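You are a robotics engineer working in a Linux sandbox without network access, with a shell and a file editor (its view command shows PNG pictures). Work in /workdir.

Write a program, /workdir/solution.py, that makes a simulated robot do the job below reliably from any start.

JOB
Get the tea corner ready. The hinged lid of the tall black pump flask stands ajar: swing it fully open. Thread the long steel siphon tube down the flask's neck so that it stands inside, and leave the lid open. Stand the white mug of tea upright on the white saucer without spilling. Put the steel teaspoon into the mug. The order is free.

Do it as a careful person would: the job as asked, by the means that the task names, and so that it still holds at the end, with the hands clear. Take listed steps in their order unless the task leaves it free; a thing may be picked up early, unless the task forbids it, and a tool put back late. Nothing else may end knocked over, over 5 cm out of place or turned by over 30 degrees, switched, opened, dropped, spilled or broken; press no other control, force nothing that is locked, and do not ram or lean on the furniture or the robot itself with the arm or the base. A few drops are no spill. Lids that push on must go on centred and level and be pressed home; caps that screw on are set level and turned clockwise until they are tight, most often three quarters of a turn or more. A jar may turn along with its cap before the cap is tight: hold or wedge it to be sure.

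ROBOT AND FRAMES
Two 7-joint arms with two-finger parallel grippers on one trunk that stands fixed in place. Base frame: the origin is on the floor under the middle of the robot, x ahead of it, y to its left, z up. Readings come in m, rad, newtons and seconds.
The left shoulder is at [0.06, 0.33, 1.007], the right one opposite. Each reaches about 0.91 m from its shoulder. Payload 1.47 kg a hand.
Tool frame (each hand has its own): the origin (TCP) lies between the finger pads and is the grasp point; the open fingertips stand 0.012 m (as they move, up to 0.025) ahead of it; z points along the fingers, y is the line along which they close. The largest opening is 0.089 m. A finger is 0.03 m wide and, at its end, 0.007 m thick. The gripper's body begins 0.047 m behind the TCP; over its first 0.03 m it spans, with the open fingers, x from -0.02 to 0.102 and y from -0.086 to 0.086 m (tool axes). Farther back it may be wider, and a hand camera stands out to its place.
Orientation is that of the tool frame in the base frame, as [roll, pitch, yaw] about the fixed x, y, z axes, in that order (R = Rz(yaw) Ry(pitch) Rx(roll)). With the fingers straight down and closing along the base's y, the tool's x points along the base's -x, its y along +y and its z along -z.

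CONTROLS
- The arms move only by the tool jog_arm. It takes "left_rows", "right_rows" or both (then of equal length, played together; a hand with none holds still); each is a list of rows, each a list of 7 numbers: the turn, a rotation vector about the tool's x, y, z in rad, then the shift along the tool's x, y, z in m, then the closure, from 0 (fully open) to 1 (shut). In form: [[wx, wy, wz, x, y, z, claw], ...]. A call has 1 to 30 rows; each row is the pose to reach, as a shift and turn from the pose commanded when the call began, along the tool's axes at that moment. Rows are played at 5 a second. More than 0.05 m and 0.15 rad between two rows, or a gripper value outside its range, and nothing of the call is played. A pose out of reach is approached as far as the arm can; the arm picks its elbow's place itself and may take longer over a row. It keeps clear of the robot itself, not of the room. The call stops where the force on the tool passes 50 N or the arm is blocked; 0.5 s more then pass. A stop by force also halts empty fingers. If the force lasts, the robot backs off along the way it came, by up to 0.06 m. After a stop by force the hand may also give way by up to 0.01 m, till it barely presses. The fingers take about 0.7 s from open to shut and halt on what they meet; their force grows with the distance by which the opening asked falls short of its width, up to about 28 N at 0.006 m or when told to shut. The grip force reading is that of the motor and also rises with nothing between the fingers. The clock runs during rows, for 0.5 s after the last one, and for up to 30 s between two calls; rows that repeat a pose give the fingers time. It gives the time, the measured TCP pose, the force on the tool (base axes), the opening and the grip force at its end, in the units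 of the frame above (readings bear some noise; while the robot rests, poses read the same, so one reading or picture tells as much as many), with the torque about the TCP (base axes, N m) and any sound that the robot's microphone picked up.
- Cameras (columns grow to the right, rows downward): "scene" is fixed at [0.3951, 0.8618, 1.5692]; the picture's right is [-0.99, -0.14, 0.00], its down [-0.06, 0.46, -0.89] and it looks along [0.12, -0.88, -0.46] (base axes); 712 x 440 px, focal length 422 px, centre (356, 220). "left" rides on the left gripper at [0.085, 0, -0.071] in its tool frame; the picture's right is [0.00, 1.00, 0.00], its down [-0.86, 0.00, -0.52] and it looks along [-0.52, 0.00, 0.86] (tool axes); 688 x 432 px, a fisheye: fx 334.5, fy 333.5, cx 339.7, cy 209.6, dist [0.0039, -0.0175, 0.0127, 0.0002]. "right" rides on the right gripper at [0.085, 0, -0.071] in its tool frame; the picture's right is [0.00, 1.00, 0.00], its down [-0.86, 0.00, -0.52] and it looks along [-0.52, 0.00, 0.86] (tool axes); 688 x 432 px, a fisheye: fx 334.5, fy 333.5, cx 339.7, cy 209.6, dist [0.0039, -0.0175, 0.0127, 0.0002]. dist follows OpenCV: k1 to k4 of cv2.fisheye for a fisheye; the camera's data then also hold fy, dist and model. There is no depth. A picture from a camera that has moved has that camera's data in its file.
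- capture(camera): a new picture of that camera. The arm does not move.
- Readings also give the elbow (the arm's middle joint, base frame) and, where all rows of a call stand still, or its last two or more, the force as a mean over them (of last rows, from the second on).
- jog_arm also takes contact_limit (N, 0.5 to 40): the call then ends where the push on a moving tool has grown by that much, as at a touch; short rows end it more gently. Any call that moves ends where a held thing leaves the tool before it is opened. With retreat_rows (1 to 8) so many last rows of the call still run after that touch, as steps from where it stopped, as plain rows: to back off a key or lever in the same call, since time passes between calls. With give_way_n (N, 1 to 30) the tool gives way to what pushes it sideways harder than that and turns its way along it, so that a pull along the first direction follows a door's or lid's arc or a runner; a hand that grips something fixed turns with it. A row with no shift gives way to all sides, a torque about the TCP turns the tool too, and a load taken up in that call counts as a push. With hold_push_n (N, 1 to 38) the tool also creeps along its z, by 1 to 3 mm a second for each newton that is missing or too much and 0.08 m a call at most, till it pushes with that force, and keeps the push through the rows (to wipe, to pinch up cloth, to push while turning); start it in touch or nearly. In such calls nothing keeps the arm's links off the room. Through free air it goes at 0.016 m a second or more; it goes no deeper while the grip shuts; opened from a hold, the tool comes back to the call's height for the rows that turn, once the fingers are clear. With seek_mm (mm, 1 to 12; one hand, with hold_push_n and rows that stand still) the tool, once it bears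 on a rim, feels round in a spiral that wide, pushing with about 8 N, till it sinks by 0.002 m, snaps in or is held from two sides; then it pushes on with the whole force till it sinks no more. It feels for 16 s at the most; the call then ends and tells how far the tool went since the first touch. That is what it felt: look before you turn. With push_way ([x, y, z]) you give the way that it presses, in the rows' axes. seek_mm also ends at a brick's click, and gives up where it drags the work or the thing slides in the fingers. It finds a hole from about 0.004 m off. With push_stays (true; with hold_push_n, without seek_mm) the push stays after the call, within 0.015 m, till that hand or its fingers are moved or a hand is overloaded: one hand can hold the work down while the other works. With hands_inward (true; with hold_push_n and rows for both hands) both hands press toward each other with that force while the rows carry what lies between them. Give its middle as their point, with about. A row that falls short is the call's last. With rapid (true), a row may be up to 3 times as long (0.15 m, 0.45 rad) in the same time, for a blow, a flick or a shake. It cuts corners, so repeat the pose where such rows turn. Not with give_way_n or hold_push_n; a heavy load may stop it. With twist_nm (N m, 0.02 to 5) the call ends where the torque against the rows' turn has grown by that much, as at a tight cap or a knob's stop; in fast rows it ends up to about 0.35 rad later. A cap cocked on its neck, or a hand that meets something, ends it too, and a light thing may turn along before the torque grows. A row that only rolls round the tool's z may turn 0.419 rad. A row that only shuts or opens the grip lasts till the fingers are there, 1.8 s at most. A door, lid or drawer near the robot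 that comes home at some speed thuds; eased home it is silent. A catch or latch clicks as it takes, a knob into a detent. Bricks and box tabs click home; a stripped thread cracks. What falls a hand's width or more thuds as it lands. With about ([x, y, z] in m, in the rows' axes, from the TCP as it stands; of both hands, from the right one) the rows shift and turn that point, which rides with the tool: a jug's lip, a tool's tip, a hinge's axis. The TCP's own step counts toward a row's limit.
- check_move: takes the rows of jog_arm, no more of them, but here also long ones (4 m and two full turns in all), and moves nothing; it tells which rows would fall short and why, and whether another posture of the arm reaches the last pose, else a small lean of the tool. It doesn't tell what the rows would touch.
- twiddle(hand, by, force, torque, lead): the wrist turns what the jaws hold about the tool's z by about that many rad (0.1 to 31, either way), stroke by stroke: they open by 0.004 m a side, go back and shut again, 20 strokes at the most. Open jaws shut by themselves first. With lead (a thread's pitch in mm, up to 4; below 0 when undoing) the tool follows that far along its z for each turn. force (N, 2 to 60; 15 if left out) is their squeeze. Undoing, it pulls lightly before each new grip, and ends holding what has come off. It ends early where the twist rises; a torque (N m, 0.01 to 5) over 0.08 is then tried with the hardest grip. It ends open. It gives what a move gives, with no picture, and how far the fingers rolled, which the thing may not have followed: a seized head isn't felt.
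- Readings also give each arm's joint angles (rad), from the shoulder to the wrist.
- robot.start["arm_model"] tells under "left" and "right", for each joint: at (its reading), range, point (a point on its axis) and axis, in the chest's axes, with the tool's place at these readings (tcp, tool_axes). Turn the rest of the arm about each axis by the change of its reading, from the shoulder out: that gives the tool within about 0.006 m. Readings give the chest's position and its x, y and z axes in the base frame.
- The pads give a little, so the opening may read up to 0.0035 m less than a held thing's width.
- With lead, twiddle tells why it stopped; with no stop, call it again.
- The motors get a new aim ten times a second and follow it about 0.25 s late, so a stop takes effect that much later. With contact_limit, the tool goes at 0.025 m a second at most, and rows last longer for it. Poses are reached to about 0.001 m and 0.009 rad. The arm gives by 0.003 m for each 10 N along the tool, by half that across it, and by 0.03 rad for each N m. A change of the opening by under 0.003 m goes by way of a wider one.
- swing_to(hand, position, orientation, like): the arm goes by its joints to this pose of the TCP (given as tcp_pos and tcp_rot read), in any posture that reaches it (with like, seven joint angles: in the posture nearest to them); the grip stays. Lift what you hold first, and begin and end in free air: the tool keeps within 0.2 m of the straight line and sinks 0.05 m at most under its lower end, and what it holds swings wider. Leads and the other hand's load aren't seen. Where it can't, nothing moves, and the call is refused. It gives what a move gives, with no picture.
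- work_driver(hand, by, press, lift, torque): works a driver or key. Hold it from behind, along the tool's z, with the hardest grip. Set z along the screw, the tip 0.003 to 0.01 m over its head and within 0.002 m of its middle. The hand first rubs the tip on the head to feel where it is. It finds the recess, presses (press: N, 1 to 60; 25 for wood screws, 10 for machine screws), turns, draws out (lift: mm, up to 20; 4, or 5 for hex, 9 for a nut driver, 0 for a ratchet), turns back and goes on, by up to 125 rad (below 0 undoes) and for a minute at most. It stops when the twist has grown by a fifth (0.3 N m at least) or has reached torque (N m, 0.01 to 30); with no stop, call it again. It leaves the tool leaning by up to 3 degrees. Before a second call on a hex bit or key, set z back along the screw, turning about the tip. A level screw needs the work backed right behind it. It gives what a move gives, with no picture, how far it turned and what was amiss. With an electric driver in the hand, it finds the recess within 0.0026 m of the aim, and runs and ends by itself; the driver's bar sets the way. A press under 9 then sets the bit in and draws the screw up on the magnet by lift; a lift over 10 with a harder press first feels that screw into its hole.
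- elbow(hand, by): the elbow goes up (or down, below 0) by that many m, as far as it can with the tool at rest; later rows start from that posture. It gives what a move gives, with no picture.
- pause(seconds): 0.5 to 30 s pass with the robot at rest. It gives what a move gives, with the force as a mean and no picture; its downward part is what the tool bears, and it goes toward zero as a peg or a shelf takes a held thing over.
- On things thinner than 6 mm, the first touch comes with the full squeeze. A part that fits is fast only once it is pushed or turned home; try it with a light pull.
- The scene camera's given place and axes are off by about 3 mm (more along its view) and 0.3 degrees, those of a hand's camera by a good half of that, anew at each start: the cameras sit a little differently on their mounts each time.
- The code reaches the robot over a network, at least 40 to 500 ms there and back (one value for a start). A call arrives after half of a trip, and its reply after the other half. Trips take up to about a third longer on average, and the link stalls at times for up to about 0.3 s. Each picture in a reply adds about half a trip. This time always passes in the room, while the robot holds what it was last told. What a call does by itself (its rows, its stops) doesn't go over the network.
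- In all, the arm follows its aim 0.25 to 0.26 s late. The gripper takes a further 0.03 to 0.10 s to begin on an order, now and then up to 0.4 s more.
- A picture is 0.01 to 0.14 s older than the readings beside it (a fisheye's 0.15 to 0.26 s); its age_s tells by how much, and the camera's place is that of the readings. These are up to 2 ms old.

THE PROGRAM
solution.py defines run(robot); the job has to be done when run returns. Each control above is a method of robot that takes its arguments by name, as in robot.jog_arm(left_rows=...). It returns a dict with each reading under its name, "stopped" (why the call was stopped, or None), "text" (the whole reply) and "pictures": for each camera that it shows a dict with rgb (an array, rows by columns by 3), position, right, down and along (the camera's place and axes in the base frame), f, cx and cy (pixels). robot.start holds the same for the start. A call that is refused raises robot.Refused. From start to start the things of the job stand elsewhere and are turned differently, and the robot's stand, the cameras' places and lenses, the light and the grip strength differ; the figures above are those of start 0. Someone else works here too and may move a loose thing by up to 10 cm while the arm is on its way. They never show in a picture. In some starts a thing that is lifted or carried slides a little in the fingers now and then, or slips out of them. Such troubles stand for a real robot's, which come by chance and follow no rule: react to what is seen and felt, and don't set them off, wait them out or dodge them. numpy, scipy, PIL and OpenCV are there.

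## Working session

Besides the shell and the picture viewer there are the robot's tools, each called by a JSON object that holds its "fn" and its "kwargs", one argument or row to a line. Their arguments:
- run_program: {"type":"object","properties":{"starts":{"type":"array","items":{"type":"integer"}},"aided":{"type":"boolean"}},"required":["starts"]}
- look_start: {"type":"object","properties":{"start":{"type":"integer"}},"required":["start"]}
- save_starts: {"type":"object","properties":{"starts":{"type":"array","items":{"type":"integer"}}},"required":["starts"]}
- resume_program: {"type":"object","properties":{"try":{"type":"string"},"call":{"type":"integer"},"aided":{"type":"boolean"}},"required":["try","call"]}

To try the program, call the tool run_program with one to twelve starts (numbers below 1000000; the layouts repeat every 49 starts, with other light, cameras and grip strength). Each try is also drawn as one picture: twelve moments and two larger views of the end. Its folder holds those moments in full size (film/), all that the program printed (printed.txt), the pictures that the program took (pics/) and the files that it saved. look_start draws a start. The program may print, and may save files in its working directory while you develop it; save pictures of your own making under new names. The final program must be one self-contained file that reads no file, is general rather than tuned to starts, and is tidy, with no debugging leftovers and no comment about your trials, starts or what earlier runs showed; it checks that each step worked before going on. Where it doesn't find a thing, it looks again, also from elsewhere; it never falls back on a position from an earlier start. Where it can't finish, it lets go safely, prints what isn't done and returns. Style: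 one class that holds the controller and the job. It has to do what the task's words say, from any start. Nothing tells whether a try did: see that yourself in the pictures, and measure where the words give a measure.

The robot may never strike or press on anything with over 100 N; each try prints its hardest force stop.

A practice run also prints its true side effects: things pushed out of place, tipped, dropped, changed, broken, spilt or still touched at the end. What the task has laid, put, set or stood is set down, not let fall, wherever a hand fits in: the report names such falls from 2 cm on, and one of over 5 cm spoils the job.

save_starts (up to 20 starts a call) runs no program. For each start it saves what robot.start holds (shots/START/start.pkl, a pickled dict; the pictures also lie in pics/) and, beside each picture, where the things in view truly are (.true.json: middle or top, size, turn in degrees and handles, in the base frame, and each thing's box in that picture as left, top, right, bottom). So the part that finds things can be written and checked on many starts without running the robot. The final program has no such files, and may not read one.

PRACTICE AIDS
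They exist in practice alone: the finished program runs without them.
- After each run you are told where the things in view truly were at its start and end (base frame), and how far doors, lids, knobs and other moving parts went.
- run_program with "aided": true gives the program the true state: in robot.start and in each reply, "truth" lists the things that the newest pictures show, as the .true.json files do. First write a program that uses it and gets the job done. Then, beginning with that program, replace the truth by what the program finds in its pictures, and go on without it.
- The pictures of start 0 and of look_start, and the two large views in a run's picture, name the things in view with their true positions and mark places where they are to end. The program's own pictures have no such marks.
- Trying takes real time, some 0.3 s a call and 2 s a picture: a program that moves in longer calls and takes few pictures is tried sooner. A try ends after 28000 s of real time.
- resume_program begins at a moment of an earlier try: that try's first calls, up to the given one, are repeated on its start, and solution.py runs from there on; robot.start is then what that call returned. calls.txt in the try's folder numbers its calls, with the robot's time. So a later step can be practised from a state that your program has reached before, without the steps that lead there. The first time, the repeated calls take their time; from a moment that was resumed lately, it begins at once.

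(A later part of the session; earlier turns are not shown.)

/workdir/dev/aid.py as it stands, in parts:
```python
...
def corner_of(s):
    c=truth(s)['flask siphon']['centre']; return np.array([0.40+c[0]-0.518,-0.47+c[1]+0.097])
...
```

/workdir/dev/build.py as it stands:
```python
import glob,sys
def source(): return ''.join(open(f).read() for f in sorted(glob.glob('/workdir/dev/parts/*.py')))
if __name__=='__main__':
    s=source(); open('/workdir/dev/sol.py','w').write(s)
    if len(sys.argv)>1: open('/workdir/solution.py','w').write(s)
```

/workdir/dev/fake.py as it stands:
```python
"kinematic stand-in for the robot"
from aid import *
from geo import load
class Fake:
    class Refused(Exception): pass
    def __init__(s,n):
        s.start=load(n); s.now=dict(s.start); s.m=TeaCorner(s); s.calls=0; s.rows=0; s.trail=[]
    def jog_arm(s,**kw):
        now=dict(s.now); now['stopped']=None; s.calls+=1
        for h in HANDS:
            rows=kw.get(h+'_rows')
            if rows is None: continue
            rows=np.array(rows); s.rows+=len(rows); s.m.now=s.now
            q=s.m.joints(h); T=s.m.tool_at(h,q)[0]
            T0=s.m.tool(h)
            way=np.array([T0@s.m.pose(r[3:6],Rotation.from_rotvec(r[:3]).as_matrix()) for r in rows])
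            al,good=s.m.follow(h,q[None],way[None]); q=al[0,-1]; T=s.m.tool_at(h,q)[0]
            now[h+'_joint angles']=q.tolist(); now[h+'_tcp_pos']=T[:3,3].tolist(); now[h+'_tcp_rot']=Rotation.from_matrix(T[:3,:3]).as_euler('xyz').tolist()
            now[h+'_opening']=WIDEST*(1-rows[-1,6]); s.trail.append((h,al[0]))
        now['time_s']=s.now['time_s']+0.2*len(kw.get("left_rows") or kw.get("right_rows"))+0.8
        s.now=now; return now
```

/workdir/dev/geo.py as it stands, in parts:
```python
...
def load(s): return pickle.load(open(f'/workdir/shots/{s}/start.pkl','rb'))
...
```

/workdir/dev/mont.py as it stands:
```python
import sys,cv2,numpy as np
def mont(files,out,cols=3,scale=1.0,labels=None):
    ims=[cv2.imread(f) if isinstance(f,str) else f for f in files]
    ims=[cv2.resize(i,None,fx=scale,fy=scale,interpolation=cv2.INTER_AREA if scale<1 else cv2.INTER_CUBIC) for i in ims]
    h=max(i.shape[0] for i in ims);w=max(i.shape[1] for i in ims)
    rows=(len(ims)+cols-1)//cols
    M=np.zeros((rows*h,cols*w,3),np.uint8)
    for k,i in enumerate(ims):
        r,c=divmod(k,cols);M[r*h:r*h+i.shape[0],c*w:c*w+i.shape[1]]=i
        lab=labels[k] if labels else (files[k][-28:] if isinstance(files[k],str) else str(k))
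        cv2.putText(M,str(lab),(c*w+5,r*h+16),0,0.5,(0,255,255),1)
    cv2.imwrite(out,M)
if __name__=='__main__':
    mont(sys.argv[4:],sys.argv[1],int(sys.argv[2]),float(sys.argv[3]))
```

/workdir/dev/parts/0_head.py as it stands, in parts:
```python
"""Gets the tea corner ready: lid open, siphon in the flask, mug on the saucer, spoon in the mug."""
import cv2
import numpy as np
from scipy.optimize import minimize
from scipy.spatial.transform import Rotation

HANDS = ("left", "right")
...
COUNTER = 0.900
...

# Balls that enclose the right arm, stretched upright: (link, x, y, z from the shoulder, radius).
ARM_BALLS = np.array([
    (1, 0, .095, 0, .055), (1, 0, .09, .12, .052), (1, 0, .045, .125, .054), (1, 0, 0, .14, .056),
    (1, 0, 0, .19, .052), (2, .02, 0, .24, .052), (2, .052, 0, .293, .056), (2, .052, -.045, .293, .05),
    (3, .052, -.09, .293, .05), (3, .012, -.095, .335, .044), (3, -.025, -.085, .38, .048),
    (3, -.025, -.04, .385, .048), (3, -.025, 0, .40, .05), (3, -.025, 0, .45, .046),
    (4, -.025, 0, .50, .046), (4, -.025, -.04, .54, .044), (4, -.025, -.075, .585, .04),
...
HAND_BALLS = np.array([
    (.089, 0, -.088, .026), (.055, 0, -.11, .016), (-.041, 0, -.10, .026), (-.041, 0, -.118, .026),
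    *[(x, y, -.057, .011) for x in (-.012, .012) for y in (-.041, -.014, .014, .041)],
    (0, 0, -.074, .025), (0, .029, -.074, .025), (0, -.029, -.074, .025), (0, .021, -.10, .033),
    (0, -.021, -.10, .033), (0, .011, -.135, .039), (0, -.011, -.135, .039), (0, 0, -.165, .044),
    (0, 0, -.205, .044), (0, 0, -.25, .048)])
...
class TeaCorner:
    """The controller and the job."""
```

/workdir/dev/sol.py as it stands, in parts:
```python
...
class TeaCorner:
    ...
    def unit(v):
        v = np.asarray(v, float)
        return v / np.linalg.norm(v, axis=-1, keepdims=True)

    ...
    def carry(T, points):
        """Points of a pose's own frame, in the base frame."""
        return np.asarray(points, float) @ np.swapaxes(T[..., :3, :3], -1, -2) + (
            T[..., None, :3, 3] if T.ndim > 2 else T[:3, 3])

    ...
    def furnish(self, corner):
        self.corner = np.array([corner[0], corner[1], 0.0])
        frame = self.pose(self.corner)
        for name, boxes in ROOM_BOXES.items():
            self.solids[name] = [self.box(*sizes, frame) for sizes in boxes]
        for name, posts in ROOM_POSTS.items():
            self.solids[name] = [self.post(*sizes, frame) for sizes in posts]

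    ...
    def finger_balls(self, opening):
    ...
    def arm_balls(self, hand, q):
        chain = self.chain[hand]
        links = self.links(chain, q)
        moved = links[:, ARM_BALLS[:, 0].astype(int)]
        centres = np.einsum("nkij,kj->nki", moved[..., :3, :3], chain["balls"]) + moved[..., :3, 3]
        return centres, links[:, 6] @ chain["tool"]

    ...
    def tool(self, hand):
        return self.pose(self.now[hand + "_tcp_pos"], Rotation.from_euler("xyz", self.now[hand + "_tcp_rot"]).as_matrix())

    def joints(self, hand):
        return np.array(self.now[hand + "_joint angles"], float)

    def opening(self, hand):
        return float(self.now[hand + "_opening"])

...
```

View /workdir/view/m.png

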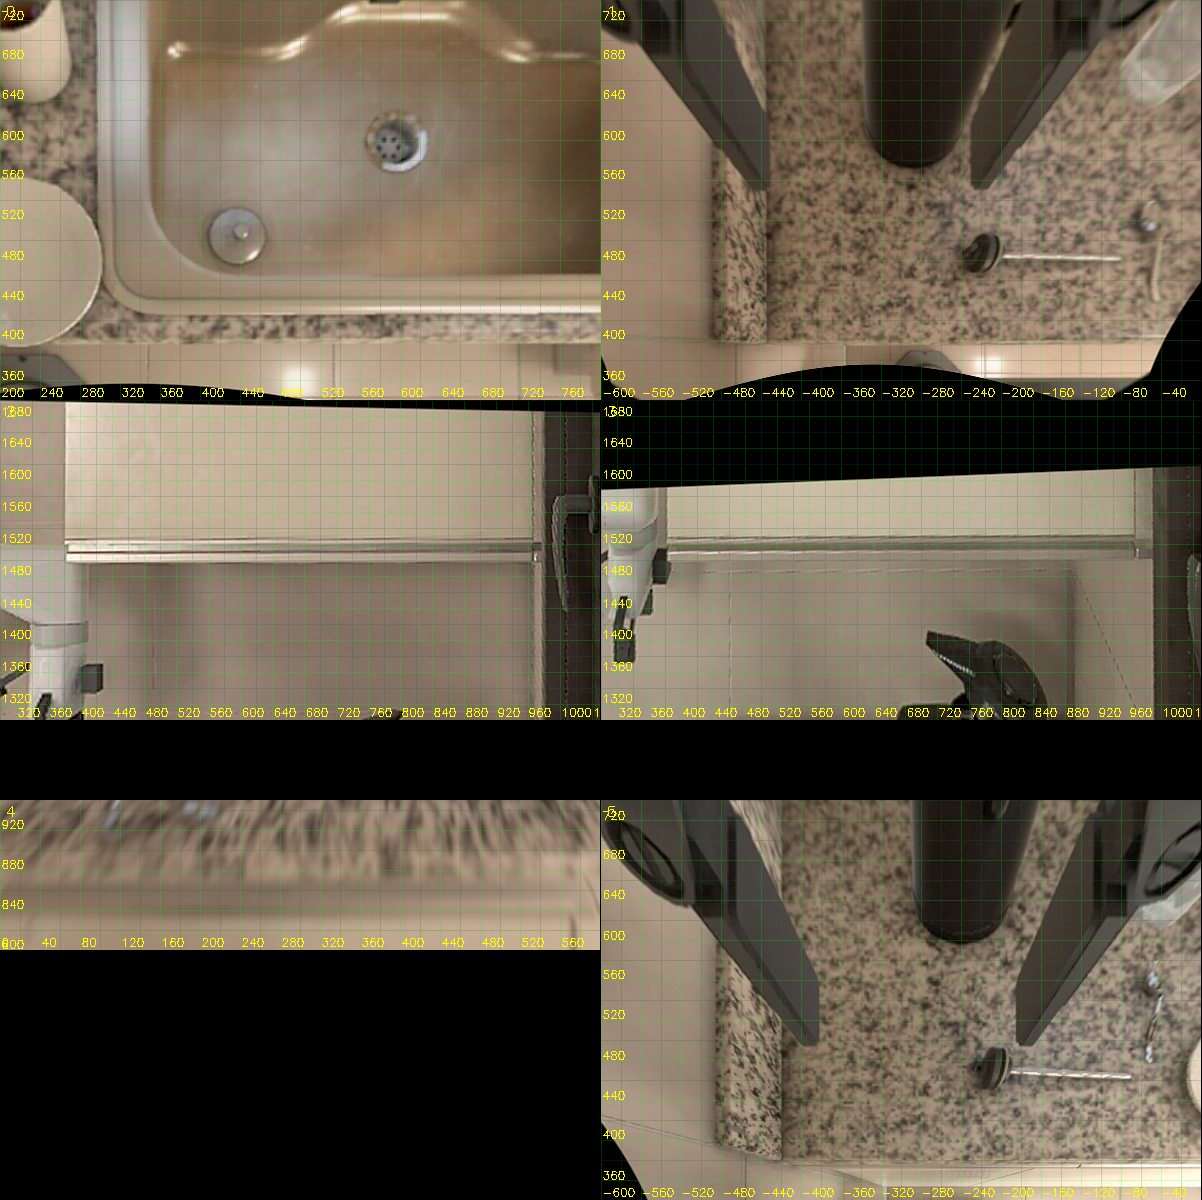

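```bash
cd /workdir && cat > dev/parts/2_sight.py <<'E'

    # ---------------------------------------------------------------- pictures

    @staticmethod
    def project(view, points):
        """Pixels of points in the base frame; those behind the camera fall outside the picture."""
        x, y, z = np.moveaxis((np.asarray(points, float) - view.position) @ view.axes.T, -1, 0)
        if view.dist is None:
            scale = 1 / np.maximum(z, 1e-3)
        else:
            off = np.sqrt(x * x + y * y) + 1e-9
            angle = np.minimum(np.arctan2(off, z), 1.5)
            scale = angle * np.polyval(np.r_[view.dist[::-1], 1], angle ** 2) / off
        return np.stack([view.cx + view.f * scale * x, view.cy + view.fy * scale * y], -1)

    @staticmethod
    def sample(image, pixels):
        """The image's values at these pixels, zero outside it."""
        flat = pixels.reshape(-1, 2)
        rows = np.zeros((len(flat) // 1024 + 1, 1024, 2), np.float32)
        rows.reshape(-1, 2)[:len(flat)] = np.clip(flat, -9, 9999)
        values = cv2.remap(image, rows, None, cv2.INTER_LINEAR).reshape((-1,) + image.shape[2:])
        return values[:len(flat)].reshape(pixels.shape[:-1] + image.shape[2:])

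    @staticmethod
    def blur(image, sigma):
        return cv2.GaussianBlur(image, (0, 0), sigma)

    @classmethod
    def slopes(cls, shade, sigma):
        shade = cls.blur(shade, sigma)
        return cv2.Sobel(shade, -1, 1, 0, scale=0.125), cv2.Sobel(shade, -1, 0, 1, scale=0.125)

    def cover(self, view, centres, radii):
        """The pixels that these balls cover."""
        mask = np.zeros(view.shade.shape, np.uint8)
        turn = np.arange(16)[:, None] * np.pi / 8
        for centre, radius in zip(centres, radii):
            ray = centre - view.position
            distance = np.linalg.norm(ray)
            if ray @ view.axes[2] > 0.3 * distance and distance > 1.2 * radius:
                side = self.unit(np.cross(ray, view.axes[0]))
                rim = np.cos(turn) * side + np.sin(turn) * np.cross(ray / distance, side)
                outline = self.project(view, centre + rim * radius * distance / np.sqrt(distance ** 2 - radius ** 2))
                cv2.fillConvexPoly(mask, np.round(outline).astype(np.int32), 1)
        return mask > 0

    def read_picture(self, picture):
        """A picture with its camera, its measures of edge and speckle, and the pixels that the robot leaves free."""
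        rgb = picture["rgb"].astype(np.float32)
        view = SimpleNamespace(
            rgb=rgb, shade=np.log(rgb.mean(2) + 10), position=np.array(picture["position"]),
            axes=np.array([picture["right"], picture["down"], picture["along"]]), f=picture["f"],
            fy=picture.get("fy", picture["f"]), cx=picture["cx"], cy=picture["cy"],
            dist=np.array(picture["dist"]) if picture.get("model") == "fisheye" else None)
        gx, gy = self.slopes(view.shade, 0.8)
        view.slope = np.dstack([gx, gy])
        xx, yy, xy = (self.blur(part, 2.5) for part in (gx * gx, gy * gy, gx * gy))
        weakest = np.maximum((xx + yy) / 2 - np.hypot((xx - yy) / 2, xy), 0)
        view.speckle = weakest / (weakest + 0.012 ** 2)
        rows, columns = np.indices(view.shade.shape)
        hidden = (view.dist is not None) & (np.hypot(columns - view.cx, rows - view.cy) > 1.0 * view.f)
        for hand in HANDS:
            balls = np.concatenate([HAND_BALLS, self.finger_balls(self.opening(hand)), self.load[hand]])
            hidden = hidden | self.cover(view, self.arm_balls(hand, self.joints(hand)[None])[0][0], ARM_BALLS[:, 4])
            hidden |= self.cover(view, self.carry(self.tool(hand), balls[:, :3]), balls[:, 3] + 0.002)
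        view.free = cv2.erode(np.uint8(~hidden), np.ones((5, 5), np.uint8), borderValue=0).astype(np.float32)
        return view

    def capture(self, camera):
        return self.read_picture(self.robot.capture(camera=camera)["pictures"][camera])

    @classmethod
    def grid(cls, xs, ys, z=0.0):
        return np.stack(np.broadcast_arrays(xs[None, :], ys[:, None], z), -1)

    # ---------------------------------------------------------------- finding the kitchen

    def find_room(self, views):
        """Places the kitchen where its granite shows speckle and the wall, sink and cupboards next to it do not."""
        points, signs = [], []
        for start, end, inward, outward in GRANITE_BORDERS:
            for point in np.linspace(start, end, 14):
                for way, sign in ((inward, 1), (outward, -1)):
                    points += [point + np.multiply(way, depth) for depth in (0.004, 0.010, 0.018, 0.028, 0.045)]
                    signs += [sign] * 5
        points, signs = np.array(points), np.array(signs)
        best = np.array([0.35, -0.60, 0.0])
        for reach, step in ((0.45, 0.0125), (0.02, 0.002)):
            span = np.arange(-reach, reach + step / 2, step)
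            corners = best + self.grid(span[np.abs(span) < 0.25], span).reshape(-1, 3)
            score = 0
            for view in views:
                sharp = np.clip(0.5 / np.linalg.norm(best + points - view.position, axis=1), 0, 1)
                pixels = self.project(view, corners[:, None] + points)
                score = score + self.sample((view.speckle - 0.5) * view.free, pixels) @ (signs * sharp)
            best = corners[np.argmax(score)]
        self.furnish(best)
E
python3 - <<'E'
p='/workdir/dev/parts/0_head.py'; s=open(p).read()
s=s.replace('import cv2\n','from types import SimpleNamespace\n\nimport cv2\n').replace('from scipy.optimize import minimize\n','')
s=s.replace('''
# Balls that enclose the right arm''','''# Where the granite ends: (from, to, way onto the granite, way off it).
GRANITE_BORDERS = [
    ((0.0, 0.03, 0.888), (0.0, 0.72, 0.888), (1, 0, 0.3), (-0.5, 0, -1)),
    ((0.02, -0.015, 0.983), (0.5, -0.015, 0.983), (0, 1, -0.5), (0, -0.5, 1)),
    ((0.07, 0.768, COUNTER), (0.4, 0.768, COUNTER), (0, -1, 0), (0, 1, 0)),
    ((0.027, 0.82, COUNTER), (0.027, 1.2, COUNTER), (-0.5, 0, 0), (1, 0, 0)),
]

# Balls that enclose the right arm''')
open(p,'w').write(s)
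E
python3 dev/build.py; cat > /tmp/t3.py <<'E'
import sys; sys.path.insert(0,'/workdir/dev')
from fake import *
from mont import mont
out=[]
for s in range(49):
    f=Fake(s); c=TeaCorner(f); t=time.time(); V=[c.read_picture(p) for p in f.start['pictures'].values()]; c.find_room(V)
    out.append((c.corner[:2]-corner_of(s))*1000)
    if s==21: mont([np.dstack([v.speckle*255*(0.4+0.6*v.free),v.speckle*255*(0.4+0.6*v.free),v.rgb[...,0]]).astype(np.uint8) for v in V],'view/m.png',3,0.75)
print(np.round(out).astype(int).T, time.time()-t)
E
python3 /tmp/t3.py
```

```text
[[ -8  -4  -8   0  -4  -6  -4  -8 -10  -8  -4  -4  -4  -8  -6  -4  -8  -2  -2  -8  -2  -4  -2  -2  -4  -2  -2  -4  -4  -2  -4  -6   0  -2  -4  -4  -4  -4  -6  -4  -2
   -4  -2  -6  -6  -4  -2  -2  -6]
 [  4   2   6   4   2   1   3   0   2  -3  10   2   2   6   6   3   2   2  -1   8   2   1   2   6  10   4  -1   6   1   6   2   6   2   2  -1   2   2   1   1   6   8
    8   4   1   1   1   4  -1  14]] 1.1004488468170166
```

View /workdir/view/m.png

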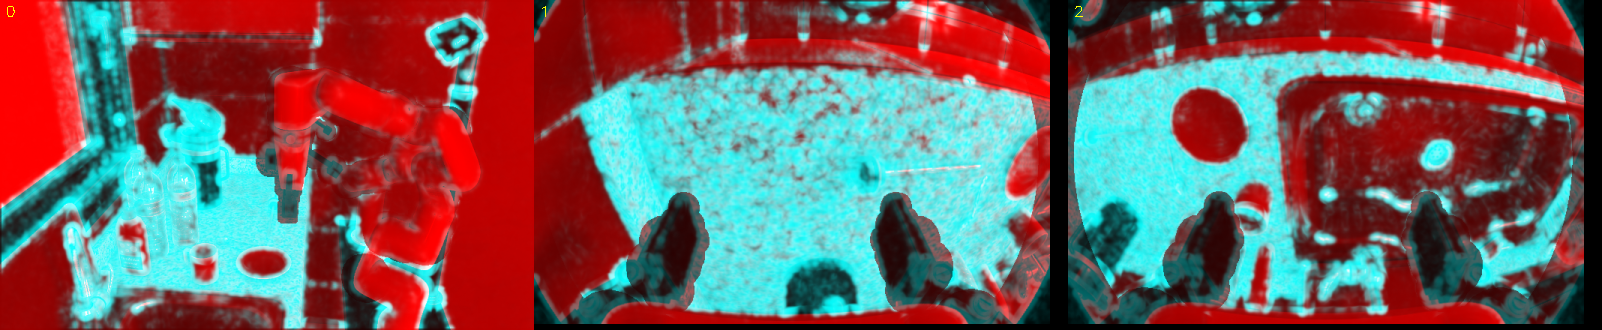

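```bash
cd /workdir && wc -l dev/parts/*.py dev/*.py && cat dev/parts/0_head.py
```

```text
    85 dev/parts/0_head.py
   398 dev/parts/1_core.py
    98 dev/parts/2_sight.py
   409 dev/parts/3_job.py
    42 dev/aid.py
     5 dev/build.py
    31 dev/ctl.py
    21 dev/fake.py
    51 dev/geo.py
    24 dev/kin.py
    14 dev/mont.py
    30 dev/oracle.py
    23 dev/ov.py
   990 dev/sol.py
    14 dev/summ.py
  2235 total
"""Gets the tea corner ready: lid open, siphon in the flask, mug on the saucer, spoon in the mug."""
from types import SimpleNamespace

import cv2
import numpy as np
from scipy.spatial.transform import Rotation

HANDS = ("left", "right")
X, Y, Z = np.eye(3)
COUNTER = 0.900

# The kitchen's fittings, measured from the corner where the counter's front edge meets the side wall.
# A box is (x0, x1, y0, y1, z0, z1), a post is (x, y, radius, z0, z1).
ROOM_BOXES = {
    "counter": [(0.0, 0.7, 0.0, 2.5, 0.0, COUNTER)],
    "walls": [(-1.5, 0.8, -0.3, -0.015, 0.0, 2.6), (0.0, 0.7, -0.1, 0.005, 0.0, 0.985), (0.56, 0.9, -0.3, 2.5, 0.0, 2.6)],
    "cabinet": [(-0.03, 0.7, -0.1, 0.335, 1.497, 2.6)],
    "tap": [(0.40, 0.6, 0.82, 1.17, COUNTER, 1.26)],
}
ROOM_POSTS = {
    "bottles": [(0.376, 0.534, 0.044, COUNTER, 1.13), (0.376, 0.534, 0.025, 1.13, 1.197),
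                (0.453, 0.608, 0.044, COUNTER, 1.197), (0.523, 0.503, 0.044, COUNTER, 1.197),
                (0.478, 0.700, 0.056, COUNTER, 1.125)],
}
# Where the granite ends: (from, to, way onto the granite, way off it).
GRANITE_BORDERS = [
    ((0.0, 0.03, 0.888), (0.0, 0.72, 0.888), (1, 0, 0.3), (-0.5, 0, -1)),
    ((0.02, -0.015, 0.983), (0.5, -0.015, 0.983), (0, 1, -0.5), (0, -0.5, 1)),
    ((0.07, 0.768, COUNTER), (0.4, 0.768, COUNTER), (0, -1, 0), (0, 1, 0)),
    ((0.027, 0.82, COUNTER), (0.027, 1.2, COUNTER), (-0.5, 0, 0), (1, 0, 0)),
]

# Balls that enclose the right arm, stretched upright: (link, x, y, z from the shoulder, radius).
ARM_BALLS = np.array([
    (1, 0, .095, 0, .055), (1, 0, .09, .12, .052), (1, 0, .045, .125, .054), (1, 0, 0, .14, .056),
    (1, 0, 0, .19, .052), (2, .02, 0, .24, .052), (2, .052, 0, .293, .056), (2, .052, -.045, .293, .05),
    (3, .052, -.09, .293, .05), (3, .012, -.095, .335, .044), (3, -.025, -.085, .38, .048),
    (3, -.025, -.04, .385, .048), (3, -.025, 0, .40, .05), (3, -.025, 0, .45, .046),
    (4, -.025, 0, .50, .046), (4, -.025, -.04, .54, .044), (4, -.025, -.075, .585, .04),
    (4, -.025, -.07, .635, .046), (5, -.025, -.03, .635, .044), (5, -.025, 0, .635, .046),
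    (5, -.065, 0, .635, .046)])
# Balls that enclose the hand's camera, its body and the wrist's end, in the tool frame.
HAND_BALLS = np.array([
    (.089, 0, -.088, .026), (.055, 0, -.11, .016), (-.041, 0, -.10, .026), (-.041, 0, -.118, .026),
    *[(x, y, -.057, .011) for x in (-.012, .012) for y in (-.041, -.014, .014, .041)],
    (0, 0, -.074, .025), (0, .029, -.074, .025), (0, -.029, -.074, .025), (0, .021, -.10, .033),
    (0, -.021, -.10, .033), (0, .011, -.135, .039), (0, -.011, -.135, .039), (0, 0, -.165, .044),
    (0, 0, -.205, .044), (0, 0, -.25, .048)])
CAMERA_AT = np.array([0.085, 0.0, -0.071])
CAMERA_ALONG = np.array([-0.518, 0.0, 0.855])
WIDEST = 0.089

# The flask, in a frame on the floor under its axis with x toward the spout; the lid, in a frame on its hinge.
FLASK_POSTS = [(0, 0, .072, COUNTER, 1.148)]
FLASK_BOXES = [(.06, .135, -.027, .027, 1.125, 1.177), (.023, .06, -.006, .006, 1.175, 1.193),
               (-.125, -.06, -.015, .015, .97, 1.14), (-.08, -.056, -.02, .02, 1.14, 1.187)]
LID_POSTS = [(.068, 0, .067, 0, .04), (.068, 0, .024, -.014, .048)]
LID_BOXES = [(.12, .165, -.027, .027, .005, .035), (.16, .198, -.022, .022, .005, .02)]
HINGE = np.array([-0.068, 0.0, 1.179])
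LID_OPEN, LID_SLACK = np.radians(95), np.radians(3)
NECK = 1.150

# The siphon, in a frame on its flange with z from the tip to the head: (z, radius) of balls that enclose it.
SIPHON_BALLS = np.array([(0, 0, z, r) for z, r in [(.016, .02), (-.006, .026), (-.02, .017)]]
                        + [(0, 0, z, .007) for z in np.linspace(-.04, -.205, 10)])
SIPHON_LENGTH, SIPHON_WIDTH, SIPHON_SEAT, SIPHON_OPENING = 0.2105, 0.047, 0.016, 0.064
RISES = (0.0, 0.008, 0.016, 0.03, 0.045, 0.06, 0.08, 0.11)
MUG_RADIUS, MUG_HEIGHT, MUG_CARRY = 0.0385, 0.089, 0.03
MUG_BALLS = np.array([(0, 0, .03, .042), (0, 0, .06, .042), (.058, 0, .05, .024)])
SAUCER_RADIUS, SAUCER_HEIGHT, SAUCER_FLOOR = 0.081, 0.021, 0.006
SPOON_LENGTH, SPOON_OPENING = 0.140, 0.034
SPOON_BALLS = np.array([(x, 0, .008, r) for x, r in [(-.06, .01), (-.02, .008), (.005, .008), (.03, .012), (.052, .018)]])


class Trouble(Exception):
    """A step did not go as it should."""


class NoWay(Trouble):
    """No safe way was found for a move."""


class TeaCorner:
    """The controller and the job."""
```

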